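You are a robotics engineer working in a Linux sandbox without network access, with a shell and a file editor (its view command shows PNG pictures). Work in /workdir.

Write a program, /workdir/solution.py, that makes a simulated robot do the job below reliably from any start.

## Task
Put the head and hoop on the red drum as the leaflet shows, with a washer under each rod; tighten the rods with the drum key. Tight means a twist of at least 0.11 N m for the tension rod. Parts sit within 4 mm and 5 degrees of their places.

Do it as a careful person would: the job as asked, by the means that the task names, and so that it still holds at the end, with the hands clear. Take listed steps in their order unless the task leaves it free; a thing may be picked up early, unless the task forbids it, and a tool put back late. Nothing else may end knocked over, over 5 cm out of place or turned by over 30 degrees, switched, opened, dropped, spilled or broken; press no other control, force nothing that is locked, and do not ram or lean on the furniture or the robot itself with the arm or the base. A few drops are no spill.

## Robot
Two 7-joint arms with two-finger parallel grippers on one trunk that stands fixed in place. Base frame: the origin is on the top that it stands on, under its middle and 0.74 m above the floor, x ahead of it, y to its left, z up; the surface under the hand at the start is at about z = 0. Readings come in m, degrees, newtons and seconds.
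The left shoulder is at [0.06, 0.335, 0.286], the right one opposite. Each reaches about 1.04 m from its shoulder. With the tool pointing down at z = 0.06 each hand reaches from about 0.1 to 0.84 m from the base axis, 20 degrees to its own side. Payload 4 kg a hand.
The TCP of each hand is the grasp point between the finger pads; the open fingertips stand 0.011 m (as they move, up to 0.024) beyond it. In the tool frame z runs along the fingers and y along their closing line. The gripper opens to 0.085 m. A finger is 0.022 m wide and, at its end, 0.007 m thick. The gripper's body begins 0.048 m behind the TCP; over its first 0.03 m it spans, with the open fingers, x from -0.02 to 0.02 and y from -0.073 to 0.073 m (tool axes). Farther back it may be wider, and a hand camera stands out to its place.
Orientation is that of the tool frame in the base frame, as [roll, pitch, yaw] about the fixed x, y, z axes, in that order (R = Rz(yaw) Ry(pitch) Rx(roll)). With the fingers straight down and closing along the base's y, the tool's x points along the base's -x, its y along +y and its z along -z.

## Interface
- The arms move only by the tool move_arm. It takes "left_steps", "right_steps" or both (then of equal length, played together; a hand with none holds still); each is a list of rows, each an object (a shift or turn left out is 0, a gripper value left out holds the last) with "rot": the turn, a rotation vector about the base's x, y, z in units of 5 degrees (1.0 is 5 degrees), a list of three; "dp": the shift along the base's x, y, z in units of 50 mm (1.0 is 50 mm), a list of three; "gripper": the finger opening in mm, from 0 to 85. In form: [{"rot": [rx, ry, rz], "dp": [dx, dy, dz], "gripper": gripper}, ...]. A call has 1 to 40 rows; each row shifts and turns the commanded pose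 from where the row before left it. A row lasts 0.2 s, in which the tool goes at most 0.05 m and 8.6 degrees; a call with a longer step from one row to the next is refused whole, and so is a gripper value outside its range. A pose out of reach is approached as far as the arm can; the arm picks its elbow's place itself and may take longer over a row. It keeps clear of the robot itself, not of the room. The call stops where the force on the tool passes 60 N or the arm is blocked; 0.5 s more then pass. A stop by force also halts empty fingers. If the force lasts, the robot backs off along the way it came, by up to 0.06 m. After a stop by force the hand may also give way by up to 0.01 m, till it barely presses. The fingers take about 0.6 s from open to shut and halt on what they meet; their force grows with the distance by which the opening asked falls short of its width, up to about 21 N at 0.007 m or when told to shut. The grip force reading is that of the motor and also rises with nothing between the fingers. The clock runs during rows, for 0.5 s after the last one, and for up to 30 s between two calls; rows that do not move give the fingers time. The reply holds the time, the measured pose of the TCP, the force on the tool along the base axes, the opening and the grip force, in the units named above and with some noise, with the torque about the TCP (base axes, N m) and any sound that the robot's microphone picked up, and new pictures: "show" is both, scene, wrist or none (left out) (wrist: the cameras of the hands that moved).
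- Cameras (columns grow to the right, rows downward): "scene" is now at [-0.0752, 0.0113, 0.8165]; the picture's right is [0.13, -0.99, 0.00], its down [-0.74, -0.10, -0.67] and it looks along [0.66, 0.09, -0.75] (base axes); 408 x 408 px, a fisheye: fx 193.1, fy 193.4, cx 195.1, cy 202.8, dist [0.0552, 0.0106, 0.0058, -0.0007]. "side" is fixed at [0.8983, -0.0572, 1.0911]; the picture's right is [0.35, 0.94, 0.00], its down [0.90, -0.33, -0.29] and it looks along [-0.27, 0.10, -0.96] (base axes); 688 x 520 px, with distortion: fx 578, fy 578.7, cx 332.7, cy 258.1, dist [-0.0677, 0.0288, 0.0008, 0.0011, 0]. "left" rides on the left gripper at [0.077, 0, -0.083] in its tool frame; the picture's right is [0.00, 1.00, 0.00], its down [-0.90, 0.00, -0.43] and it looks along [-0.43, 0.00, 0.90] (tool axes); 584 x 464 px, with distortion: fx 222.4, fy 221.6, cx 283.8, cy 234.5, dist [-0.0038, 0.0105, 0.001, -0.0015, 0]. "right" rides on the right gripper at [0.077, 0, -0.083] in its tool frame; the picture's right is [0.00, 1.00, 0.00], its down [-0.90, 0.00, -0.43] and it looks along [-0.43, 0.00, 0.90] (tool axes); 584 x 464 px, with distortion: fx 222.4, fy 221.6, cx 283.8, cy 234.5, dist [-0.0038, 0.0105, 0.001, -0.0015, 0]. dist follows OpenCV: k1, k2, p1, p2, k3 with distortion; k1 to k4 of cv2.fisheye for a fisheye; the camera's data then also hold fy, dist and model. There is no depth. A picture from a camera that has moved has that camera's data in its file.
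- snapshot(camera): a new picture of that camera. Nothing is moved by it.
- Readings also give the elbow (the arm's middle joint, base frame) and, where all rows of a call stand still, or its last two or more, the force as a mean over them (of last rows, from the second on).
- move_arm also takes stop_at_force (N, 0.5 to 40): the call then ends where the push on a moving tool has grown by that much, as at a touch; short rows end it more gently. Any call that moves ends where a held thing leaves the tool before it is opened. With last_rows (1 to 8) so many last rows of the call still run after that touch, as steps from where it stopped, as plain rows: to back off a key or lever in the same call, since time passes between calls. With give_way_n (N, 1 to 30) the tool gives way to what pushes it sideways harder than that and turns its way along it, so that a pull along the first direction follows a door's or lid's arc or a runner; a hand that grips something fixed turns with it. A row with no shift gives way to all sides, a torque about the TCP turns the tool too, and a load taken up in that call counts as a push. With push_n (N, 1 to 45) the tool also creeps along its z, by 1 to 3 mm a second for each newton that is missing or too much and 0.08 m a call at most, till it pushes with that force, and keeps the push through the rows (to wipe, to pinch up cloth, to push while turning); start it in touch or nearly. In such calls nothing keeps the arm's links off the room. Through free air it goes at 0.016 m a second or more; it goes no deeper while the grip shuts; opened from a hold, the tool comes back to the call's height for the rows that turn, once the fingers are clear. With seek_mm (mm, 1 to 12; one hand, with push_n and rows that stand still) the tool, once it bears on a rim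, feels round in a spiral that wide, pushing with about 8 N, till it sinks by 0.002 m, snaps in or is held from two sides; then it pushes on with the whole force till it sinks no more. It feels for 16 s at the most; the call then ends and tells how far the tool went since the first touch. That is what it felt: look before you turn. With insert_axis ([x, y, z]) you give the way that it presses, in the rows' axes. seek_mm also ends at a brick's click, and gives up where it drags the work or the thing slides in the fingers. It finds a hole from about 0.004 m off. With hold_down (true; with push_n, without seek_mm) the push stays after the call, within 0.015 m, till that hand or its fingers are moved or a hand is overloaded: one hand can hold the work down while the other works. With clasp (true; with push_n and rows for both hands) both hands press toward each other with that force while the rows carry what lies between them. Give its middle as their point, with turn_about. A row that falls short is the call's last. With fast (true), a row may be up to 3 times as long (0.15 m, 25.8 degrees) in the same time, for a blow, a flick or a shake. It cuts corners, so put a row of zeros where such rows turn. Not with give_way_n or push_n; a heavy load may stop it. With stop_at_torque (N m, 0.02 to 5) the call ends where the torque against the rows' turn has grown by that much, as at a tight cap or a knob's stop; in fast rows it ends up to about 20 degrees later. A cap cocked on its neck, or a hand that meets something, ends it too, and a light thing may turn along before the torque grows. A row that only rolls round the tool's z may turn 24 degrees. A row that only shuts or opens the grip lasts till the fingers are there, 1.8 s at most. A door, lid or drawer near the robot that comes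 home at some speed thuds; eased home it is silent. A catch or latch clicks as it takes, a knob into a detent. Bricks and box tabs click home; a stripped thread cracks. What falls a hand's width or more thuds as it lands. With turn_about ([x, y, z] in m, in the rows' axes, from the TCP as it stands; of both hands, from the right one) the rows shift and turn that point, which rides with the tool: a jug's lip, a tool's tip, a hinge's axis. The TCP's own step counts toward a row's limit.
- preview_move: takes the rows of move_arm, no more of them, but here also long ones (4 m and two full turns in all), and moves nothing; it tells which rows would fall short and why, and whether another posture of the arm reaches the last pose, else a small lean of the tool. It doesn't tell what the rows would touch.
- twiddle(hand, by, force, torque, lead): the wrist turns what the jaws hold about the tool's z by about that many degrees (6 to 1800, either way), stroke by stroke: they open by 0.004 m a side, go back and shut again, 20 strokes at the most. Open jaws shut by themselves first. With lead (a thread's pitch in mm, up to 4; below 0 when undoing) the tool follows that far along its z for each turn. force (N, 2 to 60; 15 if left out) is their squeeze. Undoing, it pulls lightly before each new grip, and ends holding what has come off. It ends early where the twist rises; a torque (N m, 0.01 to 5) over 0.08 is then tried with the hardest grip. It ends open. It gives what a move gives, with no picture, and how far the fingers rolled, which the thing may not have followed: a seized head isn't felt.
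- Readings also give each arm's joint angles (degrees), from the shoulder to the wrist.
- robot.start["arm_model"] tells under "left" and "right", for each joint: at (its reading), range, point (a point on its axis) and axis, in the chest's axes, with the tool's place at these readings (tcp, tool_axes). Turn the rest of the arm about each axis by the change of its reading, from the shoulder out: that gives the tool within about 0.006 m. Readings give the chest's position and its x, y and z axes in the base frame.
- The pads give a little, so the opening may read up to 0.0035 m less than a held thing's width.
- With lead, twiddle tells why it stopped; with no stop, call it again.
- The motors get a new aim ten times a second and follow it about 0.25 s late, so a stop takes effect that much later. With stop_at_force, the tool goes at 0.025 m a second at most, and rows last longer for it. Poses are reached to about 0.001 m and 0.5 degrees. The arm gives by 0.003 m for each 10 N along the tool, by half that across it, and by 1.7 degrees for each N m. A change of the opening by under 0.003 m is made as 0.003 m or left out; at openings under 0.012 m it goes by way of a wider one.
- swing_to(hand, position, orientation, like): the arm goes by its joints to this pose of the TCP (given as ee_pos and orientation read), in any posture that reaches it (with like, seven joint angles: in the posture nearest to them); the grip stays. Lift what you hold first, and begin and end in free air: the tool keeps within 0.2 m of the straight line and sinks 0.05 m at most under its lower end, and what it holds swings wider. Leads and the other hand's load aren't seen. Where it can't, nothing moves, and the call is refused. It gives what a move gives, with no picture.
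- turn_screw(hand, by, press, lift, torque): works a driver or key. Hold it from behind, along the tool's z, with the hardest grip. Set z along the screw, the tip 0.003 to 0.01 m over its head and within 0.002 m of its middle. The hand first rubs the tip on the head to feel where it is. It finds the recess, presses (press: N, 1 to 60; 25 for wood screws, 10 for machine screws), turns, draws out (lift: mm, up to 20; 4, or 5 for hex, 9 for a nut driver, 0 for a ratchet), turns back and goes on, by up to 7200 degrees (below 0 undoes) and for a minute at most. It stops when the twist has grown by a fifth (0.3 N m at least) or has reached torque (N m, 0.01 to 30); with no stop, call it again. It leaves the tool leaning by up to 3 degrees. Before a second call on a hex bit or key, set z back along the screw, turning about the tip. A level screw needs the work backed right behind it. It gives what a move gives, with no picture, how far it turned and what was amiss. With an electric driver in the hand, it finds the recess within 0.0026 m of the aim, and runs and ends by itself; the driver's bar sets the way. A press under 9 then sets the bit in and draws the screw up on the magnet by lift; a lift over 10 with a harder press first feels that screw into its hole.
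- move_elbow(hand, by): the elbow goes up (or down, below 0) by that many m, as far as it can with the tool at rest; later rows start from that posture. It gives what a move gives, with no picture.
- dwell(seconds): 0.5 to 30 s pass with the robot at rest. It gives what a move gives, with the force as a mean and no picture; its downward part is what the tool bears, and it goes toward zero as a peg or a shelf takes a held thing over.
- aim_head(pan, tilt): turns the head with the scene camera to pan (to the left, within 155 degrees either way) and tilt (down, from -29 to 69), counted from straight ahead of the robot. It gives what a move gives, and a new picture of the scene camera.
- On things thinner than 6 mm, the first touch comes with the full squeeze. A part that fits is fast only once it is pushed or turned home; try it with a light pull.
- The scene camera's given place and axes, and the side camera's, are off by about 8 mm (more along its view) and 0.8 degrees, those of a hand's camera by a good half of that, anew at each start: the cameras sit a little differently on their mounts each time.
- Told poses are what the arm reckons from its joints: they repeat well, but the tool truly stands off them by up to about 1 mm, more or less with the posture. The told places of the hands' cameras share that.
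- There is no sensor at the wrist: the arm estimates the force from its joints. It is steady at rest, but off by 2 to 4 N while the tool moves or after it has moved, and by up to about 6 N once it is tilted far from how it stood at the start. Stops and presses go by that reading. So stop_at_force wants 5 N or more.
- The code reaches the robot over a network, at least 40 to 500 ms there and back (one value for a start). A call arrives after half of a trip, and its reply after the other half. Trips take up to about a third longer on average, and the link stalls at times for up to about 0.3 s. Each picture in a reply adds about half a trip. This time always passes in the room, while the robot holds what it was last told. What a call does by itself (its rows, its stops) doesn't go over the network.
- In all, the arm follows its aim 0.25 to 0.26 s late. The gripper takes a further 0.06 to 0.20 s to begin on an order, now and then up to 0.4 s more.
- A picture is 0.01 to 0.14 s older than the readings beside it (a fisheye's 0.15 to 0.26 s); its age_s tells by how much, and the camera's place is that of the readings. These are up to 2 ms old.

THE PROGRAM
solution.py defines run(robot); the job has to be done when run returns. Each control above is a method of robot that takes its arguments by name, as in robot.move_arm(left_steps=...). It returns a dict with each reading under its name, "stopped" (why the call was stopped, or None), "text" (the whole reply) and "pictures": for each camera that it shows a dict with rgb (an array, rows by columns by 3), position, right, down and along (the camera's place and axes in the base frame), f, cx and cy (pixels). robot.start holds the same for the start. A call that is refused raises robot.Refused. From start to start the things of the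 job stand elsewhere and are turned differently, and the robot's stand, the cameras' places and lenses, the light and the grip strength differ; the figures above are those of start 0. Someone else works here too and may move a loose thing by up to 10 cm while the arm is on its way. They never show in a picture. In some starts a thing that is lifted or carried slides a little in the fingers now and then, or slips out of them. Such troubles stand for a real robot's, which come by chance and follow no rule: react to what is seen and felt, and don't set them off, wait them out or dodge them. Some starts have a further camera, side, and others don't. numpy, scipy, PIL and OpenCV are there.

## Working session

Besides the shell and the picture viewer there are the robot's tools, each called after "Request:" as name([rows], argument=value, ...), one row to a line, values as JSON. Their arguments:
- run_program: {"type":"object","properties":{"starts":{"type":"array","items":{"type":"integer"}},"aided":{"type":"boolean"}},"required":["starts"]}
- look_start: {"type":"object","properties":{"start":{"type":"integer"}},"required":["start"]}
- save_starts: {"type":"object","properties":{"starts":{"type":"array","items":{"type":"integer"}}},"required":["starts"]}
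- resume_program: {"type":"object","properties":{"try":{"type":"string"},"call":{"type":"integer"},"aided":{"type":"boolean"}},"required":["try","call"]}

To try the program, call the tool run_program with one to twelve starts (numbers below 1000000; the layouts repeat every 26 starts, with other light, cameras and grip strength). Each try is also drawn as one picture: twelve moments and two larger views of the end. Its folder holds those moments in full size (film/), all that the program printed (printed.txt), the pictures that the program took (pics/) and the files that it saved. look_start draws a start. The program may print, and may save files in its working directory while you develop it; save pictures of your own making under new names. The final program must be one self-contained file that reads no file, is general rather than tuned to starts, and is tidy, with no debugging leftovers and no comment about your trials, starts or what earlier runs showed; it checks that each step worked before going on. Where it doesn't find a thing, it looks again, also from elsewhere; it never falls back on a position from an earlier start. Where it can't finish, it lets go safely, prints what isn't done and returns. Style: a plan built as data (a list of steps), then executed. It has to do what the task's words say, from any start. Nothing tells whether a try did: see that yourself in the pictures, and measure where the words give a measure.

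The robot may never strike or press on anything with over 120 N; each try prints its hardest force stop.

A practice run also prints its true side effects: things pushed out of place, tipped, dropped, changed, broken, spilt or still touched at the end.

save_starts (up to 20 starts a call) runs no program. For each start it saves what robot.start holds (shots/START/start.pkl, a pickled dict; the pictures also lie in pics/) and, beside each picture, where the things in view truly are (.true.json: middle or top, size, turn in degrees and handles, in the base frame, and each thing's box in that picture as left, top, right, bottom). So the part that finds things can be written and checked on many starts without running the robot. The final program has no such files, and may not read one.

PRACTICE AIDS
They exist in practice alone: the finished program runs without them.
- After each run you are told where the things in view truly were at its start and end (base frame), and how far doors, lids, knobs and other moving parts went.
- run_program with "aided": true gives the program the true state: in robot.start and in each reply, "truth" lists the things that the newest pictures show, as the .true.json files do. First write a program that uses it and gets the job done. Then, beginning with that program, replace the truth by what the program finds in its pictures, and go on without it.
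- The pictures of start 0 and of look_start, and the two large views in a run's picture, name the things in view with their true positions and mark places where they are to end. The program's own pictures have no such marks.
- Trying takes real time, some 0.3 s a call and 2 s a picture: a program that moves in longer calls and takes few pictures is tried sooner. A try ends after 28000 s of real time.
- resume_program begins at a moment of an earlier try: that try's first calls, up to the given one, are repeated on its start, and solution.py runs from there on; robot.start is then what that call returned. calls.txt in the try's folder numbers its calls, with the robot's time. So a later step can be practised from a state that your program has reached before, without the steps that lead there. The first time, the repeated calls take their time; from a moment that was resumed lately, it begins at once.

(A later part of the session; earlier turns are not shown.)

```bash
cd /workdir; ls; wc -l src/*.py dev/*.py; ls runs | tail -20
```

```text
M019.pkl
bundle.py
cal0.npy
cal1.py
cal2.py
crop.py
dev
dv.py
mk.sh
mont.py
pics
prof.py
runs
shots
show.sh
solution.py
src
start0
t1.py
t2.py
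t3.py
t4.py
t5.py
t6.py
t7.py
t8.py
truth.py
v
vis.py
   160 src/a_base.py
   161 src/b_view.py
   192 src/c_rig.py
   154 src/d_find.py
   127 src/e_job.py
   183 src/f_clasp.py
   188 src/g_small.py
   197 src/h_key.py
    27 src/y_plan.py
    22 dev/e1.py
    24 dev/e10.py
    30 dev/e11.py
    14 dev/e12.py
    14 dev/e13.py
    30 dev/e14.py
    35 dev/e2.py
    38 dev/e3.py
    39 dev/e4.py
    10 dev/e5.py
    11 dev/e6.py
    17 dev/e7.py
    18 dev/e8.py
    24 dev/e9.py
    93 dev/harness.py
    92 dev/kin.py
    50 dev/lib0.py
    24 dev/s1.py
    11 dev/s2.py
    22 dev/s3.py
     7 dev/s4.py
    16 dev/s5.py
    17 dev/s6.py
    23 dev/s7.py
    41 dev/s8.py
  2111 total
019_start5
019_start6
020_start2
021_start2
022_start2
023_start2
024_start2
025_start2
026_start2
027_start2
028_start2
029_start2
030_start2
031_start2
032_start1
032_start3
032_start4
032_start5
032_start6
032_start7
```

```bash
cd /workdir; cat src/a_base.py src/b_view.py src/c_rig.py
```

```text
"""Assemble the red drum: head, hoop, four washers, four rods, then tighten with the key.

Lengths are in metres and angles in degrees, in the robot's base frame. Everything is
found with the two hand cameras, by fitting outlines of the parts to the pictures.
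"""
from dataclasses import dataclass
from itertools import product

import cv2
import numpy as np
from scipy.ndimage import gaussian_filter1d
from scipy.optimize import least_squares, minimize
from scipy.spatial.transform import Rotation

UP = np.array([0.0, 0.0, 1.0])

# The robot.
CAMERA_AT, CAMERA_PITCH = np.array([0.077, 0.0, -0.083]), 25.5
FINGER_HALF, WIDE_OPEN = 0.011, 0.085
WRIST, REACH = 0.309, 0.729
CRUISE = 0.21

# Shapes of the parts. A (radius, height) pair is a circular edge, measured from the part's foot.
SHELL_RIM = ((0.1000, 0.0965), (0.0918, 0.0965))
SHELL_RADIUS, SHELL_TOP = 0.100, 0.100
LUG_CIRCLE, LUG_TOP, LUG_RADIUS, LUG_MOUTH = 0.122, 0.063, 0.0082, 0.0038
HEAD_RING, HEAD_TALL, HEAD_RADIUS = 0.0327, 0.0175, 0.1085
HEAD_ON_STAND, HEAD_SEAT, HOOP_SEAT = 0.060, 0.084, 0.083
HOOP_LIP = (0.1092, 0.0283)
HOOP_INNER_TOP, HOOP_INNER_FOOT = (0.1040, 0.0262), (0.1040, 0.0080)
EAR_TOP, EAR_HOLE, EAR_ROUND = 0.0110, 0.0050, 0.0100
LEAFLET_FACE = np.array([(0.0, -0.21, 0.0), (0.0, 0.21, 0.0), (-0.135, 0.21, 0.265), (-0.135, -0.21, 0.265)])
RACK_TOP, RACK_HALF, RACK_ENDS, RACK_PITCH, KEY_SLOT = 0.030, 0.018, (-0.02, 0.34), 0.038, 0.315
WASHER_RADIUS, WASHER_TALL, WASHER_BORE = 0.0071, 0.008, 0.0030
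ROD_LONG, ROD_SQUARE, ROD_COLLAR, ROD_SEAT, ROD_PITCH = 0.060, 0.0051, (0.00545, 0.051), 0.060, 0.00106
KEY_TALL, KEY_WING, KEY_SOCKET = 0.040, (0.046, 0.007, 0.015), 0.008
EAR_SEAT = HOOP_SEAT + EAR_TOP


class Trouble(Exception):
    """A step did not come out as it should."""


# ---------------------------------------------------------------- geometry

def heading(angle):
    """Level unit vector(s) at this angle from the base's x."""
    a = np.radians(angle)
    return np.stack([np.cos(a), np.sin(a), np.zeros_like(a)], -1)


def bearing(vector):
    return float(np.degrees(np.arctan2(vector[1], vector[0])))


def wrap(angle, period=360.0):
    return (angle + period / 2) % period - period / 2


def norm(vector):
    return float(np.linalg.norm(vector))


def level(point, z=0.0):
    return np.array([point[0], point[1], z])


def turn(rotvec):
    return Rotation.from_rotvec(rotvec, degrees=True).as_matrix()


def rotvec(matrix):
    return Rotation.from_matrix(matrix).as_rotvec(degrees=True)


def tool_axes(camera_side, lean=0.0, toward=0.0):
    """Fingers down, the camera on the side `camera_side`, the wrist leaning `toward` a heading."""
    return turn(lean * heading(toward + 90)) @ turn(camera_side * UP) @ np.diag([1.0, -1.0, -1.0])


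def side_and_lean(axes):
    """The camera's side and the lean (a level rotation vector) of tool axes."""
    across = np.cross(-UP, axes[:, 2])
    lean = across / max(norm(across), 1e-9) * np.degrees(np.arctan2(norm(across), -axes[2, 2]))
    return bearing(turn(-lean) @ axes[:, 0]), lean


@dataclass
class Pose:
    """Place and axes of a tool."""
    at: np.ndarray
    axes: np.ndarray

    @property
    def side(self):
        return side_and_lean(self.axes)[0]

    def shifted(self, shift):
        return Pose(self.at + shift, self.axes)

    def turned(self, angle, about):
        spin = turn(angle * UP)
        return Pose(about + spin @ (self.at - about), spin @ self.axes)

    def point(self, in_tool):
        return self.at + np.asarray(in_tool) @ self.axes.T


def pose_with(in_tool, at, axes):
    """The pose that brings a point of the tool to a place."""
    return Pose(np.asarray(at, float) - axes @ in_tool, axes)


def viewpoint(eye, side, pitch=0.0):
    """The camera at `eye`, looking down, or by `pitch` back toward its fingers."""
    return pose_with(CAMERA_AT, eye, tool_axes(side, pitch - CAMERA_PITCH, side))


def fingertip(opening):
    """How far the fingertips stand beyond the TCP at this opening."""
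    return 0.011 + 0.95 * (np.sqrt(0.05715 ** 2 - (opening / 2 - 0.0049) ** 2) - 0.043)


# An outline is an array of rows (x, y, z, tx, ty, tz): points on edges, with their tangents.

def arc(radius, z, count=90, start=0.0, end=360.0, centre=(0.0, 0.0)):
    angles = start + (end - start) * (np.arange(count) + 0.5) / count
    return np.hstack([level(centre, z) + radius * heading(angles), heading(angles + 90)])


def segment(a, b, count=8):
    a, b = np.array(a, float), np.array(b, float)
    points = a + np.outer((np.arange(count) + 0.5) / count, b - a)
    return np.hstack([points, np.tile((b - a) / norm(b - a), (count, 1))])


def post(eye, radius, low, high):
    """The edges of an upright cylinder, as seen from `eye`."""
    toward = bearing(eye)
    sides = [segment(foot + low * UP, foot + high * UP, int((high - low) / 0.0015))
             for foot in radius * heading(toward + np.array([90, -90]))]
    return np.vstack([arc(radius, high, 28), arc(radius, low, 14, toward - 90, toward + 90), *sides])


def block(eye, size, top, rounding):
    """The silhouette of an upright box with rounded edges, as seen from `eye`."""
    half, centre, edges = np.diag(np.array(size) / 2 - rounding), (top - size[2] / 2) * UP, []
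    for k, s, t in product(range(3), (1, -1), (1, -1)):
        along, a, b = half[k], s * half[k - 1], t * half[k - 2]
        sight = eye - centre - a - b
        if (sight @ a) * (sight @ b) < 0:
            out = np.cross(along, sight)
            middle = centre + a + b + rounding * out / norm(out) * np.sign(out @ (a + b))
            edges.append(segment(middle - along, middle + along, 5 + int(size[k] / 0.004)))
    return np.vstack(edges)


def placed(outline, origin, yaw=0.0, tilt=(0.0, 0.0)):
    axes = turn([tilt[0], tilt[1], 0.0]) @ turn(yaw * UP)
    return np.hstack([outline[:, :3] @ axes.T + origin, outline[:, 3:] @ axes.T])


# ---------------------------------------------------------------- pictures

def sample(image, pixels):
    flat = pixels.reshape(-1, 2).astype(np.float32)
    padded = np.resize(flat, (-(-len(flat) // 512), 512, 2))
    values = cv2.remap(image, padded, None, cv2.INTER_LINEAR, borderMode=cv2.BORDER_REPLICATE)
    return values.reshape(-1, *image.shape[2:])[:len(flat)].reshape(pixels.shape[:-1] + image.shape[2:])


class View:
    """A hand camera's picture with the place it was taken from."""

    def __init__(self, picture, pose, opening, mount):
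        self.picture, self.pose, self.opening = picture, pose, opening
        self.rgb = picture["rgb"].astype(np.float32)
        self.log = np.log(self.rgb + 15)
        told = np.array([picture["right"], picture["down"], picture["along"]], float).T
        self.told = np.array(picture["position"], float), Rotation.from_matrix(told).as_matrix()
        self.tensors = {}
        self.remount(mount)
        self.open_sight = self.outside_gripper()

    def remount(self, mount):
        """Correct the told camera pose by a shift and a turn (rad) in the camera's axes."""
        place, axes = self.told
        self.eye = place + axes @ mount[:3]
        self.frame = axes @ Rotation.from_rotvec(mount[3:]).as_matrix()

    def project(self, points):
        c = (points - self.eye) @ self.frame
        depth = np.maximum(c[..., 2], 1e-3)
        x, y = np.clip(c[..., 0] / depth, -3, 3), np.clip(c[..., 1] / depth, -3, 3)
        k1, k2, p1, p2, k3 = self.picture["dist"]
        r2 = x * x + y * y
        flat = np.minimum(r2, 3.2)
        gain = 1 + flat * (k1 + flat * (k2 + flat * k3))
        u = x * gain + 2 * p1 * x * y + p2 * (r2 + 2 * x * x)
        v = y * gain + p1 * (r2 + 2 * y * y) + 2 * p2 * x * y
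        p = self.picture
        return np.stack([p["f"] * u + p["cx"], p["fy"] * v + p["cy"]], -1)

    def outside_gripper(self):
        """Mask of the pixels that the hand's own gripper leaves free."""
        half, tip = self.opening / 2, fingertip(self.opening)
        finger = [(0.0125, half - 0.001, tip + 0.001), (0.0125, half + 0.009, tip + 0.001),
                  (0.0135, half - 0.001, tip - 0.04), (0.0135, half + 0.014, tip - 0.03)]
        links = [(0.02, half, tip - 0.04), (0.015, half + 0.022, tip - 0.036), (0.012, half / 2 + 0.044, -0.03),
                 (0.012, half / 2 + 0.044, -0.065), (0.02, 0.011, -0.056), (0.02, 0.03, -0.07)]
        palm = [(0.019, 0.0, -0.05), (0.019, 0.03, -0.05), (0.035, 0.0, -0.078), (0.035, 0.03, -0.078)]
        mask = np.zeros(self.rgb.shape[:2], np.uint8)
        mask[4:-4, 4:-4] = 1
        for corners in (finger, links, palm):
            for side in (1, -1):
                body = np.array([(x * s, y * side, z) for x, y, z in corners for s in (1, -1)])
                pixels = self.project(self.pose.point(body)).astype(np.int32)
                cv2.fillConvexPoly(mask, cv2.convexHull(pixels), 0)
        return cv2.erode(mask, np.ones((3, 3), np.uint8)).astype(np.float32)

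    def hide(self, points):
        """Leave out the part of the picture that a thing with these corners covers."""
        cv2.fillConvexPoly(self.open_sight, cv2.convexHull(self.project(points).round().astype(np.int32)), 0)
        self.tensors = {}
        return self

    def sees(self, points):
        return sample(self.open_sight, self.project(points)) > 0.99

    def trace(self, outline):
        """Pixels of an outline and its unit normals in the picture."""
        pixels = self.project(outline[..., :3])
        along = self.project(outline[..., :3] + 2e-4 * outline[..., 3:]) - pixels
        along /= np.linalg.norm(along, axis=-1, keepdims=True) + 1e-12
        return pixels, np.stack([along[..., 1], -along[..., 0]], -1)

    def tensor(self, blur):
        """Colour structure tensor, scaled so that faint and strong edges count nearly alike."""
        if blur not in self.tensors:
            smooth = cv2.GaussianBlur(self.log, (0, 0), blur)
            gx, gy = (cv2.Scharr(smooth, -1, *d) * (blur + 0.7) / 32 for d in ((1, 0), (0, 1)))
            parts = np.dstack([(gx * gx).sum(2), (gx * gy).sum(2), (gy * gy).sum(2)])
            size = np.sqrt(parts[..., 0] + parts[..., 2])
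            floor = 0.04 + 0.6 * cv2.dilate(size, np.ones((3, 3), np.uint8))
            self.tensors[blur] = parts / ((size + 1e-4) * floor)[..., None] * self.open_sight[..., None]
        return self.tensors[blur]

    def edges(self, outline, blur=0.7):
        """For each outline point, about 1 on an edge that runs its way, and 0 on average elsewhere."""
        pixels, n = self.trace(outline)
        t = sample(self.tensor(blur), pixels)
        across = t[..., 0] * n[..., 0] ** 2 + 2 * t[..., 1] * n[..., 0] * n[..., 1] + t[..., 2] * n[..., 1] ** 2
        whole = t[..., 0] + t[..., 2]
        return across * (across / (whole + 1e-6)) ** 2 - 0.31 * whole

    def colours(self, points):
        return sample(self.rgb, self.project(points))

    def dark_line(self, outline, reach):
        """Where a thin dark line crosses the outline's normals, within `reach` pixels."""
        pixels, normals = self.trace(outline)
        steps = np.arange(-reach, reach + 0.01, 0.25)
        across = sample(self.log.mean(2), pixels[:, None] + normals[:, None] * steps[:, None])
        ridge = gaussian_filter1d(across, 3.5, axis=1, order=2, mode="nearest")
        rows, best = np.arange(len(ridge)), ridge[:, 2:-2].argmax(1) + 2
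        a, b, c = (ridge[rows, best + k] for k in (-1, 0, 1))
        offset = steps[best] + 0.125 * (a - c) / np.minimum(a - 2 * b + c, -1e-9)
        good = self.sees(outline[:, :3]) & (abs(offset) < reach - 0.6) & (b > 8e-4)
        return pixels + normals * offset[:, None], normals, good


def agreement(views, outline_in, blur=0.7):
    """Mean edge response of `outline_in(view)` over the points that the views see."""
    total, count = 0.0, 0
    for view in views:
        outline = outline_in(view)
        total += view.edges(outline, blur).sum()
        count += view.sees(outline[:, :3]).sum()
    return total / max(count, 1)


def fit(views, model, guess, steps, blurs=(1.5, 0.7)):
    """Move `guess` so that the outlines `model(values, view)` lie on edges; also give the match."""
    values, steps = np.array(guess, float), np.array(steps, float)
    for blur in blurs:
        def cost(change):
            moved = values + change * steps
            return -sum(view.edges(model(moved, view), blur).sum() for view in views)
        simplex = np.vstack([np.zeros(len(values)), np.eye(len(values)) * blur])
        found = minimize(cost, simplex[0], method="Nelder-Mead",
                         options={"initial_simplex": simplex, "xatol": 0.03, "fatol": 0.02, "maxfev": 500})
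        values = values + found.x * steps
    return values, agreement(views, lambda view: model(values, view))


def grid(centre, reach, step, z=0.0):
    """Level grid of points within `reach` (one value, or one each for x and y) of a centre."""
    rx, ry = np.broadcast_to(reach, 2)
    xs, ys = (np.arange(-round(r / step), round(r / step) + 1) * step for r in (rx, ry))
    return level(centre, z) + np.stack(np.meshgrid(xs, ys, [0.0], indexing="ij"), -1).reshape(-1, 3)


def search(views, outline, origins, blur, count=1):
    """The origins, well apart and best first, at which an outline meets the most edges."""
    shifts = np.hstack([origins, np.zeros_like(origins)])
    scores = np.concatenate([sum(view.edges(outline + part[:, None], blur).sum(1) for view in views)
                             for part in np.array_split(shifts, -(-len(shifts) // 500))])
    best = []
    for _ in range(count):
        best.append(origins[scores.argmax()])
        scores[np.linalg.norm(origins - best[-1], axis=1) < 0.012] = -np.inf
    return best


def unhidden(outline, view, centre, discs):
    """The outline without the points that level discs (radius, z) around `centre` hide from a view."""
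    points, keep = outline[:, :3], np.ones(len(outline), bool)
    for radius, z in discs:
        crossing = points + (view.eye - points) * ((z - points[:, 2]) / (view.eye[2] - points[:, 2]))[:, None]
        keep &= (points[:, 2] > z - 0.0005) | (np.linalg.norm(crossing[:, :2] - centre[:2], axis=1) > radius)
    return outline[keep]


# ---------------------------------------------------------------- room and arms

def gripper_points(opening):
    """Points on the hull of a gripper and its camera, in the tool's axes."""
    half, tip = opening / 2, fingertip(opening)
    profile = [(0.011, half, tip), (0.011, half + 0.007, tip), (0.011, half, tip - 0.012),
               (0.011, half + 0.008, tip - 0.012), (0.011, half, tip - 0.024), (0.0135, half + 0.012, tip - 0.024),
               (0.0135, half + 0.018, tip - 0.038), (0.0195, half + 0.004, tip - 0.042),
               (0.0195, half + 0.004, tip - 0.056), (0.0195, half / 2 + 0.04, -0.042),
               (0.02, 0.0, -0.048), (0.02, 0.015, -0.048), (0.02, 0.03, -0.048), (0.02, 0.073, -0.06),
               (0.038, 0.0, -0.078), (0.032, 0.03, -0.078), (0.02, 0.073, -0.078),
               (0.045, 0.0, -0.14), (0.032, 0.032, -0.14)]
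    hull = [(x * s, y * side, z) for x, y, z in profile for s in (1, 0, -1) for side in (1, -1)]
    camera = [(x, y, z) for x, z in ((0.058, -0.09), (0.096, -0.072), (0.107, -0.095)) for y in (-0.022, 0, 0.022)]
    return np.array(hull + camera)


def from_post(points, centre, radius, top):
    """Distance of points from an upright cylinder; below 0 inside it."""
    out, up = np.linalg.norm(points[..., :2] - centre[:2], axis=-1) - radius, points[..., 2] - top
    return np.hypot(np.maximum(out, 0), np.maximum(up, 0)) + np.minimum(np.maximum(out, up), 0)


def from_box(points, centre, axes, half):
    beyond = abs((points - centre) @ axes) - half
    return np.linalg.norm(np.maximum(beyond, 0), axis=-1) + np.minimum(beyond.max(-1), 0)


def between(start, end, step, step_turn, extra_turn=0.0):
    """Poses from `start` to `end`; the turn about the vertical may go the long way round."""
    (side0, lean0), (side1, lean1) = side_and_lean(start.axes), side_and_lean(end.axes)
    swing = wrap(side1 - side0) + extra_turn
    count = int(np.ceil(max(norm(end.at - start.at) / step, np.hypot(swing, 1.3 * norm(lean1 - lean0)) / step_turn, 1)))
    return [Pose(start.at + (end.at - start.at) * u, turn(lean0 + (lean1 - lean0) * u) @ tool_axes(side0 + swing * u))
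            for u in np.arange(1, count + 1) / count]


def row(shift=(0.0, 0.0, 0.0), spin=(0.0, 0.0, 0.0)):
    return {"dp": [float(x) / 0.05 for x in shift], "rot": [float(x) / 5 for x in spin]}


class Rig:
    """The robot, with its newest readings."""

    def __init__(self, robot):
        self.robot, self.readings = robot, robot.start
        self.left, self.right = self.hands = [Hand(self, name) for name in ("left", "right")]

    def call(self, control, **arguments):
        try:
            self.readings = getattr(self.robot, control)(**arguments)
        except self.robot.Refused as refusal:
            raise Trouble(f"the robot refused a move ({refusal})") from refusal
        for hand in self.hands:
            hand.check_aim()
        return self.readings["stopped"]

    def play(self, paths, opening=None, **options):
        """Take each hand through its poses, in step; tell why it stopped early, if it did."""
        count = max(map(len, paths.values()))
        for first in range(0, count, 40):
            steps = {}
            for hand, poses in paths.items():
                poses = [hand.aim] + (poses + poses[-1:] * count)[first:min(first + 40, count)]
                rows = [row(b.at - a.at, rotvec(b.axes @ a.axes.T)) for a, b in zip(poses, poses[1:])]
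                if opening is not None:
                    rows[0]["gripper"] = 1000 * opening
                steps[hand.name + "_steps"], hand.aim = rows, poses[-1]
            stopped = self.call("move_arm", **steps, **options)
            if stopped:
                for hand in paths:
                    hand.aim = hand.pose
                return stopped
        return None

    def move(self, goals, step=0.04, opening=None, **options):
        paths = {hand: between(hand.aim, goal, step, 8.0) for hand, goal in goals.items()}
        return self.play(paths, opening, **options)


class Hand:
    """One arm with its gripper and camera."""

    def __init__(self, rig, name):
        self.rig, self.name, self.outward = rig, name, 1 if name == "left" else -1
        model, chest = rig.readings["arm_model"][name], np.array(rig.readings["chest position"])
        self.zero, self.limits = np.array(model["at"]), np.array(model["range"])[:, 1]
        self.pivots, self.hinges = np.array(model["point"]) + chest, np.array(model["axis"])
        self.hinges /= np.linalg.norm(self.hinges, axis=1, keepdims=True)
        self.home = Pose(np.array(model["tcp"]) + chest, Rotation.from_matrix(np.array(model["tool_axes"]).T).as_matrix())
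        self.shoulder = self.pivots[1]
        self.mount, self.braced = np.zeros(6), False
        self.aim = self.pose

    def read(self, what):
        return np.array(self.rig.readings[f"{self.name}_{what}"], float)

    @property
    def pose(self):
        return Pose(self.read("ee_pos"), Rotation.from_euler("xyz", self.read("orientation"), degrees=True).as_matrix())

    @property
    def opening(self):
        return float(self.read("grip_width"))

    def check_aim(self):
        """Rows count from the commanded pose, which the robot resets where the arm fell short of it."""
        pose = self.pose
        if norm(pose.at - self.aim.at) > (0.015 if self.braced else 0.005) or norm(rotvec(pose.axes @ self.aim.axes.T)) > 2.5:
            self.aim = pose

    def spare_reach(self, pose):
        return REACH - norm(pose.at - WRIST * pose.axes[:, 2] - self.shoulder)

    def within_reach(self, pose):
        """The pose, drawn level toward the shoulder as far as needed."""
        wrist = pose.at - WRIST * pose.axes[:, 2] - self.shoulder
        excess = norm(wrist[:2]) - np.sqrt(max(REACH ** 2 - wrist[2] ** 2, 0.0))
        return pose.shifted(-max(excess, 0.0) * heading(bearing(wrist)))

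    def wrist_angles(self, poses):
        """The last joint's angle at each pose of a path, foreseen from the arm's model."""
        q, angles = self.read("joint angles"), []
        for pose in poses:
            for _ in range(3):
                spin, shift, pivots, hinges = np.eye(3), np.zeros(3), [], []
                for pivot, hinge, joint in zip(self.pivots, self.hinges, turn(self.hinges * (q - self.zero)[:, None])):
                    pivots.append(spin @ pivot + shift)
                    hinges.append(spin @ hinge)
                    shift, spin = shift + spin @ (pivot - joint @ pivot), spin @ joint
                at, hinges = spin @ self.home.at + shift, np.array(hinges)
                error = np.r_[pose.at - at, 0.3 * np.radians(rotvec(pose.axes @ (spin @ self.home.axes).T))]
                jacobian = np.vstack([np.cross(hinges, at - pivots).T, 0.3 * hinges.T])
                q = q + np.degrees(jacobian.T @ np.linalg.solve(jacobian @ jacobian.T + 1e-4 * np.eye(6), error))
                q[3] = max(q[3], 3.0)
            angles.append(q[6])
        return np.array(angles)

    def route(self, goal, height=0.0, then=()):
        """Up to `height`, across, and down to the goal, turning the way that the wrist allows."""
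        start = self.aim
        rise, over = (pose.shifted(max(height - pose.at[2], 0.0) * UP) for pose in (start, goal))
        up = between(start, rise, 0.03, 8.0) + [rise] if rise.at[2] > start.at[2] + 0.001 else []
        down = [over] + between(over, goal, 0.025, 8.0) if over.at[2] > goal.at[2] + 0.001 else []
        ways = [[self.within_reach(pose) for pose in up + between(rise, over, 0.04, 8.0, extra) + down]
                for extra in (0.0, 360.0, -360.0) if abs(wrap(goal.side - start.side) + extra) < 365]
        return min(ways, key=lambda way: len(way) + 10 * max(abs(self.wrist_angles(way + list(then))).max(), 176))

    def travel(self, goal, height=0.0, opening=None, then=()):
        way = self.route(goal, height, then)
        stopped = self.rig.play({self: way + way[-1:] * 2}, opening)
        if stopped:
            raise Trouble(f"the {self.name} hand was stopped on its way ({stopped})")

    def move(self, goal, step=0.04, opening=None, **options):
        return self.rig.move({self: goal}, step, opening, **options)

    def rise(self, by, step=0.01, **options):
        return self.move(self.within_reach(self.aim.shifted(by * UP)), step, **options)

    def settle(self, goal, tip, within=0.0005):
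        """Bring a point of the tool to its place by the readings; a small hop each time frees the joints."""
        for _ in range(3):
            error = goal.point(tip) - self.pose.point(tip)
            if norm(error[:2]) < within and abs(error[2]) < 0.001:
                break
            aim = Pose(self.aim.at + (error if norm(error) > 0.002 else 0.6 * error), goal.axes)
            hop = aim.shifted(0.002 * UP)
            self.rig.play({self: between(self.aim, hop, 0.01, 4.0) + [hop, aim]})

    def feel(self, goal, force=6.0, step=0.002):
        """Go gently toward a pose; tell whether something was touched."""
        return bool(self.move(goal, step, stop_at_force=force))

    def grip(self, opening):
        self.rig.play({self: [self.aim]}, opening)
        return self.opening

    def look(self):
        picture = self.rig.robot.snapshot(camera=self.name)["pictures"][self.name]
        return View(picture, self.pose, self.opening, self.mount)

    def look_from(self, pose, height=CRUISE, opening=None):
        self.travel(pose, height, opening)
        return self.look()

    def park(self):
        goal = Pose(np.array([0.45, 0.42 * self.outward, 0.28]), tool_axes(0.0))
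        if norm(self.aim.at - goal.at) > 0.01:
            self.travel(goal, CRUISE)
```

```bash
cd /workdir; cat src/d_find.py src/e_job.py src/f_clasp.py
```

```text
# ---------------------------------------------------------------- finding the large things

RING = arc(HEAD_RING, 0.0, 120)
HEAD = np.vstack([arc(HEAD_RADIUS, 0.0, 40), arc(HEAD_RADIUS, 0.008, 40)])
SHELL = np.vstack([arc(*edge, 72) for edge in SHELL_RIM])
HOOP = np.vstack([arc(*edge) for edge in (HOOP_LIP, HOOP_INNER_TOP, HOOP_INNER_FOOT)])
LUG = np.vstack([arc(radius, LUG_TOP, count, centre=(LUG_CIRCLE, 0.0)) for radius, count in ((LUG_RADIUS, 24), (LUG_MOUTH, 16))])
EAR = np.vstack([arc(EAR_HOLE, EAR_TOP, 20, centre=(LUG_CIRCLE, 0.0)),
                 arc(EAR_ROUND, EAR_TOP, 14, -60, 60, (LUG_CIRCLE, 0.0)),
                 *(segment((0.1280, 0.0087 * s, EAR_TOP), (0.1130, 0.0180 * s, EAR_TOP), 10) for s in (1, -1))])
LEAFLET = np.vstack([segment(a, b, 24) for a, b in zip(LEAFLET_FACE, np.roll(LEAFLET_FACE, 1, 0))])
RACK = np.vstack([*(segment((x, -0.015, RACK_TOP), (x, KEY_SLOT + 0.015, RACK_TOP), 30) for x in (-RACK_HALF, RACK_HALF)),
                  *(segment((-RACK_HALF, y, RACK_TOP), (RACK_HALF, y, RACK_TOP), 8) for y in RACK_ENDS),
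                  *(arc(WASHER_RADIUS, RACK_TOP + WASHER_TALL, 12, centre=(0.0, k * RACK_PITCH)) for k in range(4))])
WORKPLACE = (0.52, 0.0), (0.26, 0.52)


@dataclass
class Spot:
    """Where a thing stands: the middle of its foot, its turn, and its tilt as a level rotation vector."""
    at: np.ndarray
    yaw: float = 0.0
    tilt: tuple = (0.0, 0.0)

    def put(self, outline):
        return placed(outline, self.at, self.yaw, self.tilt)


def ring_points(view, guess, reach):
    """The head's printed ring in one view: its middle, and the pixels found on it with their normals."""
    grey = view.log.mean(2)
    darker = np.clip(cv2.GaussianBlur(grey, (0, 0), 3.0) - cv2.GaussianBlur(grey, (0, 0), 1.0), -0.03, 0.03)
    origins = np.vstack([grid(guess, reach, 0.0015, guess[2] + lift) for lift in np.arange(-3, 4) * 0.004])
    centre = origins[sample(darker * view.open_sight, view.project(RING[::3, :3] + origins[:, None])).sum(1).argmax()]
    for width in (6.0, 2.5):
        pixels, normals, good = view.dark_line(placed(RING, centre), width)
        if good.sum() < 50:
            return None

        def misses(middle):
            return ((view.project(RING[:, :3] + middle) - pixels) * normals).sum(1)[good]
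        centre = least_squares(misses, centre, loss="cauchy", f_scale=width / 10, x_scale=1e-3).x
    seen = view.sees(placed(RING, centre)[:, :3]).sum()
    good[good] = abs(misses(centre)) < 0.4
    if good.sum() < max(50, 0.7 * seen):
        return None
    return centre, pixels[good], normals[good], RING[good, :3]


def find_ring(view, guess, reach=0.012):
    found = ring_points(view, guess, reach)
    return None if found is None else found[0]


def solve_mount(views, ring):
    """How the camera really sits on its hand, from views of the ring; also the ring's middle."""
    seen = [(view, *found) for view in views if (found := ring_points(view, ring, 0.025))]
    if len(seen) < len(views) - 1:
        raise Trouble("the ring on the head was not seen")

    def misses(values):
        parts = [values[:3] / 0.02, values[3:6] / 0.04]
        for view, _, pixels, normals, points in seen:
            view.remount(values[:6])
            parts.append(((view.project(points + level(values[6:], ring[2])) - pixels) * normals).sum(1))
        return np.concatenate(parts)
    result = least_squares(misses, np.r_[np.zeros(6), ring[:2]], loss="soft_l1", f_scale=0.3, x_scale=1e-3)
    if np.sqrt(np.mean(result.fun ** 2)) > 0.45:
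        raise Trouble("the views of the ring disagree")
    return result.x[:6], level(result.x[6:], ring[2])


def find_round(views, outline, origins, accept, least):
    """The best place for a round outline that `accept(view, place)` agrees with."""
    found = []
    for origin in search(views, outline[::3], origins, 2.0, 6):
        shift, match = fit(views, lambda values, view: placed(outline, origin + level(values)), (0, 0), (0.002, 0.002))
        place = origin + level(shift)
        seen = max(view.sees(outline[:, :3] + place).mean() for view in views)
        if match > least and seen > 0.6 and any(accept(view, place) for view in views):
            found.append((match, place))
    return max(found, key=lambda pair: pair[0])[1] if found else None


def find_head(view, z, region=WORKPLACE):
    """The middle of the ring on a head whose foot is at about this height."""
    def has_ring(view, place):
        return find_ring(view, place + HEAD_TALL * UP) is not None
    place = find_round([view], HEAD, grid(*region, 0.004, z), has_ring, 0.1)
    return None if place is None else find_ring(view, place + HEAD_TALL * UP)


def find_shell(views, region=WORKPLACE):
    def wooden(view, place):
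        rim = arc(SHELL_RADIUS - 0.004, SHELL_TOP - 0.001)[:, :3] + place
        red, _, blue = view.colours(rim[view.sees(rim)]).T
        return len(red) > 30 and np.mean(red > 1.15 * blue) > 0.8
    return find_round(views, SHELL, grid(*region, 0.004), wooden, 0.3)


def find_turn(views, spot, outline, discs, yaws):
    """The turn, among `yaws`, at which four like outlines round a centre meet edges; also the match."""
    four = np.vstack([placed(outline, np.zeros(3), 90 * k) for k in range(4)])

    def model(values, view):
        return unhidden(placed(four, spot.at, values[0], spot.tilt), view, spot.at, discs)
    scores = [sum(view.edges(model([yaw], view), 1.0).sum() for view in views) for yaw in yaws]
    (yaw,), match = fit(views, model, [yaws[int(np.argmax(scores))]], [0.4], (0.7,))
    return yaw, match


def find_lugs(views, centre, discs=((SHELL_RADIUS, SHELL_TOP - 0.003),), yaws=np.arange(0, 90, 0.5)):
    yaw, match = find_turn(views, Spot(level(centre)), LUG, discs, yaws)
    return yaw if match > 0.2 else None


def fit_hoop(views, guess, blurs=(1.5, 0.7)):
    """A hoop's place and tilt, from near a guess; also the match."""
    values, match = fit(views, lambda values, view: placed(HOOP, values[:3], 0.0, values[3:]),
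                        np.r_[guess.at, guess.tilt], (0.001, 0.001, 0.001, 0.5, 0.5), blurs)
    return Spot(values[:3], guess.yaw, tuple(values[3:])), match


def find_ears(views, hoop, yaws=np.arange(0, 90, 0.5)):
    yaw, match = find_turn(views, hoop, EAR, [(HOOP_LIP[0], hoop.at[2] + HOOP_LIP[1])], yaws)
    return yaw if match > 0.2 else None


def find_hoop(views, away_from, region=WORKPLACE):
    """The middle of a hoop that lies on the table."""
    origins = grid(*region, 0.004)
    origins = origins[np.linalg.norm(origins[:, :2] - away_from[:2], axis=1) > 0.19]
    return find_round(views, HOOP, origins, lambda view, place: True, 0.3)


def find_straight(views, outline, region, yaws, step, least):
    """Place and turn of a thing with straight edges that stands on the table."""
    def model(values, view):
        return placed(outline, level(values), values[2])
    tries = [fit(views, model, np.r_[origin[:2], yaw], (0.002, 0.002, 0.5), (2.5, 1.0))
             for yaw in yaws for origin in search(views, placed(outline[::2], np.zeros(3), yaw), grid(*region, step), 3.0, 2)]
    values, match = max(tries, key=lambda pair: sum(view.edges(model(pair[0], view), 1.0).sum() for view in views))
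    return Spot(level(values), values[2]) if match > least else None


def find_leaflet(views):
    return find_straight(views, LEAFLET, ((0.32, 0.0), (0.16, 0.26)), np.arange(-21, 22, 3), 0.008, 0.3)


def find_rack(views):
    """The rack, by the place of its first washer."""
    return find_straight(views, RACK, ((0.62, -0.16), (0.16, 0.16)), np.arange(-8, 9, 2), 0.004, 0.3)


# ---------------------------------------------------------------- what is known of the workplace

class Job:
    """The robot and what it has found out so far."""

    def __init__(self, robot):
        self.rig = Rig(robot)
        self.left, self.right = self.rig.hands
        self.leaflet = self.rack = self.drum = self.head = self.hoop = self.stand = None
        self.drum_shape = [(SHELL_RADIUS, SHELL_TOP)]
        self.lug_top = LUG_TOP
        self.washers, self.rods = {}, {}
        self.key, self.key_on, self.key_flip = None, None, 0.0

    @property
    def ring(self):
        """Middle of the ring on the head, once the head is on the shell."""
        return level(self.drum.at, HEAD_SEAT + HEAD_TALL)

    def station(self, index):
        """Heading of a lug from the drum's middle."""
        return self.drum.yaw + 90 * index

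    def lug(self, index, z=0.0):
        return level(self.drum.at, z) + LUG_CIRCLE * heading(self.station(index))

    def slot(self, along):
        """A place on the rack's middle line, measured from the first washer."""
        return self.rack.at + along * heading(self.rack.yaw + 90)

    def clearance(self, points, drum=True, rack=True):
        """The least distance of these points from the things that must not be bumped."""
        face = self.leaflet.put(np.hstack([LEAFLET_FACE, LEAFLET_FACE]))[:, :3]
        width, slope = face[1] - face[0], face[3] - face[0]
        axes = np.array([width / norm(width), slope / norm(slope), np.cross(width, slope) / norm(np.cross(width, slope))]).T
        gaps = [from_box(points, face.mean(0), axes, np.array([norm(width), norm(slope), 0.0]) / 2)]
        if drum:
            gaps += [from_post(points, self.drum.at, radius, top) for radius, top in self.drum_shape]
            gaps += [from_post(points, self.lug(k), EAR_ROUND, self.lug_top) for k in range(4)]
        if rack:
            gaps += [from_post(points, self.slot(along), RACK_HALF + 0.004, RACK_TOP + (0.04 if along > 0.14 else 0.008))
                     for along in np.arange(*RACK_ENDS, 0.015)]
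        return float(np.min(gaps))

    def alone(self, hand):
        """This hand, with the other one out of its way."""
        for other in self.rig.hands:
            if other is not hand:
                other.park()
        return hand

    def nearest(self, pose):
        return max(self.rig.hands, key=lambda hand: hand.spare_reach(pose))


def seek(hand, stations, finder, what):
    """Look from one station after another until the finder has a result."""
    views = []
    for pose in stations:
        views.append(hand.look_from(pose, min(pose.at[2], 0.3), WIDE_OPEN))
        found = finder(views[-2:])
        if found is not None:
            return found
    raise Trouble(f"{what} was not found")


def overviews(hand, first_y):
    """High viewpoints over the workplace, beginning near a given side of it."""
    ys = sorted((-0.22, 0.0, 0.22), key=lambda y: abs(y - first_y))
    return [viewpoint((x, y, z), side * -hand.outward) for x, z, side in ((0.46, 0.44, 20), (0.42, 0.46, 75))
            for y in ys if y * hand.outward > -0.1]


def above(centre, hand, z, count=3):
    """Viewpoints straight over a round thing, with the fingers on different sides."""
    away = bearing(centre - hand.shoulder)
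    return [viewpoint(level(centre, z) - 0.015 * heading(away + a), away + a) for a in (35, -45, 0)[:count]]


def calibrate(hand, ring):
    """Measure how the camera sits on its hand by turning it over the head's ring; give the ring's middle."""
    away = bearing(ring - hand.shoulder)
    stations = [(100, 0.10, 0.0), (0, 0.10, 0.0), (-100, 0.10, 0.0), (-100, 0.045, 0.0), (0, 0.045, 0.0),
                (0, 0.07, -0.06), (100, 0.045, 0.0), (100, 0.07, -0.06), (100, 0.07, 0.03)]
    views = [hand.look_from(Pose(ring + up * UP + out * heading(away + a), tool_axes(away + a)), CRUISE if k == 0 else 0.0, WIDE_OPEN)
             for k, (a, up, out) in enumerate(stations)]
    hand.mount, ring = solve_mount(views, ring)
    return ring


def locate_head(job):
    def on_stand(views):
        return find_head(views[-1], HEAD_ON_STAND)
    job.stand = level(seek(job.alone(job.right), overviews(job.right, -0.22), on_stand, "the head"))


def measure_right_camera(job):
    job.stand = level(calibrate(job.alone(job.right), job.stand + (HEAD_ON_STAND + HEAD_TALL) * UP))
    job.head = Spot(job.stand + HEAD_ON_STAND * UP)


def locate_furnishings(job):
    hand = job.alone(job.right)
    stations = [viewpoint(eye, side) for eye, side in (((0.42, -0.16, 0.46), 80), ((0.42, 0.10, 0.46), 70),
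                                                       ((0.50, 0.0, 0.44), 20), ((0.38, -0.05, 0.46), 100))]

    def both(views):
        found = (find_leaflet(views), find_rack(views), find_shell(views)) if len(views) > 1 else (None,)
        return None if any(thing is None for thing in found) else found
    job.leaflet, job.rack, shell = seek(hand, stations, both, "the leaflet, the rack or the shell")
    job.drum = Spot(shell)


def locate_shell(job):
    """The bare shell and its lugs, from straight above; if it is no longer there, look for it."""
    hand = job.alone(job.right)
    for _ in range(3):
        views = [hand.look_from(pose, CRUISE, WIDE_OPEN) for pose in above(job.drum.at, hand, 0.335, 2)]
        centre = find_shell(views, (job.drum.at, 0.016))
        yaw = None if centre is None else find_lugs(views, centre)
        if yaw is not None:
            job.drum = Spot(centre, yaw)
            return
        job.drum = Spot(seek(hand, overviews(hand, 0.0), find_shell, "the shell"))
    raise Trouble("the shell's lugs were not found")


# ---------------------------------------------------------------- head and hoop, carried between both hands

CLASP_OPENING, CLASP_LEAN, CLASP_FORCE = 0.040, 15.0, 12.0
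CLASP_TOUCH = np.array([FINGER_HALF, 0.0, fingertip(CLASP_OPENING) - 0.0065])


@dataclass
class Rim:
    """The edge by which a round part is clasped: its radius, its height over the foot, and the part's height."""
    radius: float
    z: float
    tall: float


HEAD_RIM, HOOP_RIM = Rim(HEAD_RADIUS, 0.0, 0.018), Rim(*HOOP_LIP, 0.030)


def clasp_poses(job, rim, foot, azimuth, gap=0.0):
    """Each hand with the edges of its two fingers against the rim, the left one at this heading."""
    out = np.sqrt(rim.radius ** 2 - (CLASP_OPENING / 2) ** 2) + gap
    return {hand: pose_with(CLASP_TOUCH, foot + rim.z * UP + out * heading(a), tool_axes(a + 180, CLASP_LEAN, a))
            for hand, a in ((job.left, azimuth), (job.right, azimuth + 180))}


def choose_clasp(job, rim, foot, high, spins):
    """The heading to take a part by and the turn to give it, for the most room and reach."""
    hull = gripper_points(CLASP_OPENING)

    def room(at, azimuth, placing):
        poses = clasp_poses(job, rim, at, azimuth, 0.008)
        gaps = [job.clearance(pose.point(hull), drum=not placing) for pose in poses.values()]
        reach = [hand.spare_reach(pose.shifted((high - at[2]) * UP)) + 0.02 for hand, pose in poses.items()]
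        return min(*gaps, *reach, 0.03) - 0.00004 * abs(azimuth - (bearing(at) + 90))
    seat = level(job.drum.at, HEAD_SEAT)
    options = [(min(room(foot, a, False), room(seat, a + spin, True)) - 0.00002 * abs(spin), a, spin)
               for a in range(20, 165, 5) for spin in spins if 40 <= a + spin <= 150]
    margin, azimuth, spin = max(options)
    return (azimuth, spin) if margin > 0.0 else None


class Clasp:
    """A round part squeezed between the two hands."""

    def __init__(self, job, rim, foot, azimuth):
        self.job, self.rig, self.rim, self.foot, self.azimuth = job, job.rig, rim, foot, azimuth

    def poses(self, gap, lift=0.0):
        return clasp_poses(self.job, self.rim, self.foot + lift * UP, self.azimuth, gap)

    def hover(self):
        poses = self.poses(0.006, self.rim.tall - self.rim.z + 0.025)
        for hand in sorted(poses, key=lambda hand: -hand.outward * self.foot[1]):
            hand.travel(poses[hand], CRUISE if norm(hand.aim.at - poses[hand].at) > 0.03 else 0.0, CLASP_OPENING)

    def close(self):
        if self.rig.move(self.poses(0.006), 0.005, stop_at_force=8):
            raise Trouble("a hand met something beside the part")
        gap = -0.003
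        self.job.left.braced = self.job.right.braced = True
        while True:
            self.rig.move(self.poses(gap), 0.003)
            lack = CLASP_FORCE - self.squeeze()
            if lack < 1.5:
                return
            gap -= min(lack / 6000, 0.0015)
            if gap < -0.011:
                raise Trouble("the hands found nothing between them")

    def squeeze(self):
        self.rig.call("dwell", seconds=0.5)
        return float((self.job.left.read("contact_force") - self.job.right.read("contact_force")) @ heading(self.azimuth)) / 2

    def where(self):
        """The middle of the part's foot: the four fingers centre the part between them."""
        return np.mean([hand.pose.point(CLASP_TOUCH) for hand in self.rig.hands], 0) - self.rim.z * UP

    def carry(self, shift, spin=0.0, tilt=(0.0, 0.0), step=0.012, **options):
        """Shift the part, and turn it about the middle of its foot."""
        pivot, swing = self.where(), np.array([tilt[0], tilt[1], spin])
        count = int(np.ceil(max(norm(shift) / step, norm(swing) / 2.5, 2)))
        shares = np.r_[0.3, np.ones(count - 1), 0.3].cumsum() / (count - 0.4)
        paths = {hand: [Pose(pivot + u * shift + turn(u * swing) @ (hand.aim.at - pivot), turn(u * swing) @ hand.aim.axes)
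                        for u in [*shares, 1.0, 1.0]] for hand in self.rig.hands}
        self.azimuth += spin
        return self.rig.play(paths, **options)

    def carry_to(self, foot, spin=0.0, step=0.012):
        stopped = self.carry(foot - self.where(), spin, step=step)
        if stopped:
            raise Trouble(f"the hands were stopped while carrying ({stopped})")
        if self.squeeze() < 0.4 * CLASP_FORCE:
            raise Trouble("the part slipped from the hands")

    def open(self):
        self.rig.move({hand: hand.aim.shifted(0.014 * heading(self.azimuth + 90 - 90 * hand.outward))
                       for hand in self.rig.hands}, 0.003)
        self.job.left.braced = self.job.right.braced = False
        self.rig.move({hand: hand.aim.shifted(0.045 * UP) for hand in self.rig.hands}, 0.015)
        self.rig.call("dwell", seconds=0.5)


def fit_head(job):
    high = SHELL_TOP + 0.022
    choice = choose_clasp(job, HEAD_RIM, job.head.at, high, (0, -15, -30, -45, 15, 30))
    if choice is None:
        raise Trouble("there is no room to take the head")
    azimuth, spin = choice
    clasp = Clasp(job, HEAD_RIM, job.head.at, azimuth)
    clasp.hover()
    ring = find_ring(job.right.look(), job.head.at + HEAD_TALL * UP)
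    if ring is None:
        raise Trouble("the head is no longer on its stand")
    clasp.foot = level(ring, job.head.at[2])
    clasp.close()
    clasp.carry_to(level(clasp.where(), high), step=0.008)
    clasp.carry_to(level(job.drum.at, high), spin)
    clasp.carry_to(level(job.drum.at, SHELL_TOP + 0.008), step=0.006)
    clasp.carry(level(job.drum.at, HEAD_SEAT + 0.001) - clasp.where(), step=0.002, stop_at_force=10)
    clasp.open()
    ring = find_ring(job.right.look(), job.ring)
    if ring is None or norm(level(ring - job.ring)) > 0.003 or abs(ring[2] - job.ring[2]) > 0.003:
        raise Trouble("the head does not sit on the shell")
    job.drum_shape.append((HEAD_RADIUS, HEAD_SEAT + 0.008))


def measure_left_camera(job):
    calibrate(job.alone(job.left), job.ring)


def locate_hoop(job):
    hand = job.alone(job.left)
    for _ in range(3):
        centre = seek(hand, overviews(hand, 0.22), lambda views: find_hoop(views[-1:], job.drum.at), "the hoop")
        views = [hand.look_from(pose, CRUISE) for pose in above(centre, hand, 0.27, 2)]
        centre = find_hoop(views, job.drum.at, (centre, 0.012))
        yaw = None if centre is None else find_ears(views, Spot(centre))
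        if yaw is not None:
            job.hoop = Spot(centre, yaw)
            return
    raise Trouble("the hoop's ears were not found")


def hoop_over_ring(job, guess):
    """The hoop as both cameras see it, each measuring against the head's ring; None if it is not there."""
    spots = []
    for hand in job.rig.hands:
        view = hand.look()
        ring, (hoop, match) = find_ring(view, job.ring), fit_hoop([view], guess, (3.0, 1.5, 0.7))
        if ring is not None and match > 0.45:
            spots.append(np.r_[hoop.at - ring + job.ring, hoop.tilt])
    return Spot(np.mean(spots, 0)[:3], guess.yaw, tuple(np.mean(spots, 0)[3:])) if spots else None


def fit_hoop_on(job):
    high, low = HEAD_SEAT + HEAD_TALL + 0.016, HEAD_SEAT + HEAD_TALL + 0.005
    choice = choose_clasp(job, HOOP_RIM, job.hoop.at, high, wrap(job.drum.yaw - job.hoop.yaw, 90) + np.array([-90, 0, 90]))
    if choice is None:
        raise Trouble("there is no room to take the hoop")
    azimuth, spin = choice
    clasp = Clasp(job, HOOP_RIM, job.hoop.at, azimuth)
    clasp.hover()
    hoop, match = fit_hoop([hand.look() for hand in job.rig.hands], job.hoop)
    if match < 0.4 or norm(hoop.at - job.hoop.at) > 0.004:
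        raise Trouble("the hoop is no longer where it was")
    clasp.foot = level(hoop.at)
    clasp.close()
    clasp.carry_to(level(clasp.where(), high), step=0.008)
    clasp.carry_to(level(job.drum.at, high), spin)
    for attempt in range(4):
        hoop = hoop_over_ring(job, Spot(clasp.where()))
        if hoop is None:
            raise Trouble("the hoop slipped from the hands")
        shift = level(job.drum.at, low) - hoop.at
        if norm(shift[:2]) < 0.0007 and abs(shift[2]) < 0.003 and norm(hoop.tilt) < 0.8 or attempt == 3:
            break
        clasp.carry(shift, tilt=-np.array(hoop.tilt), step=0.005)
    clasp.carry((HOOP_SEAT + 0.0015 - hoop.at[2]) * UP, step=0.002, stop_at_force=14)
    clasp.open()
    job.hoop = Spot(level(job.drum.at, HOOP_SEAT), job.drum.yaw)
    job.drum_shape += [(0.112, HOOP_SEAT + EAR_TOP), (HOOP_LIP[0], HOOP_SEAT + HOOP_RIM.tall)]
    job.lug_top = HOOP_SEAT + EAR_TOP
```

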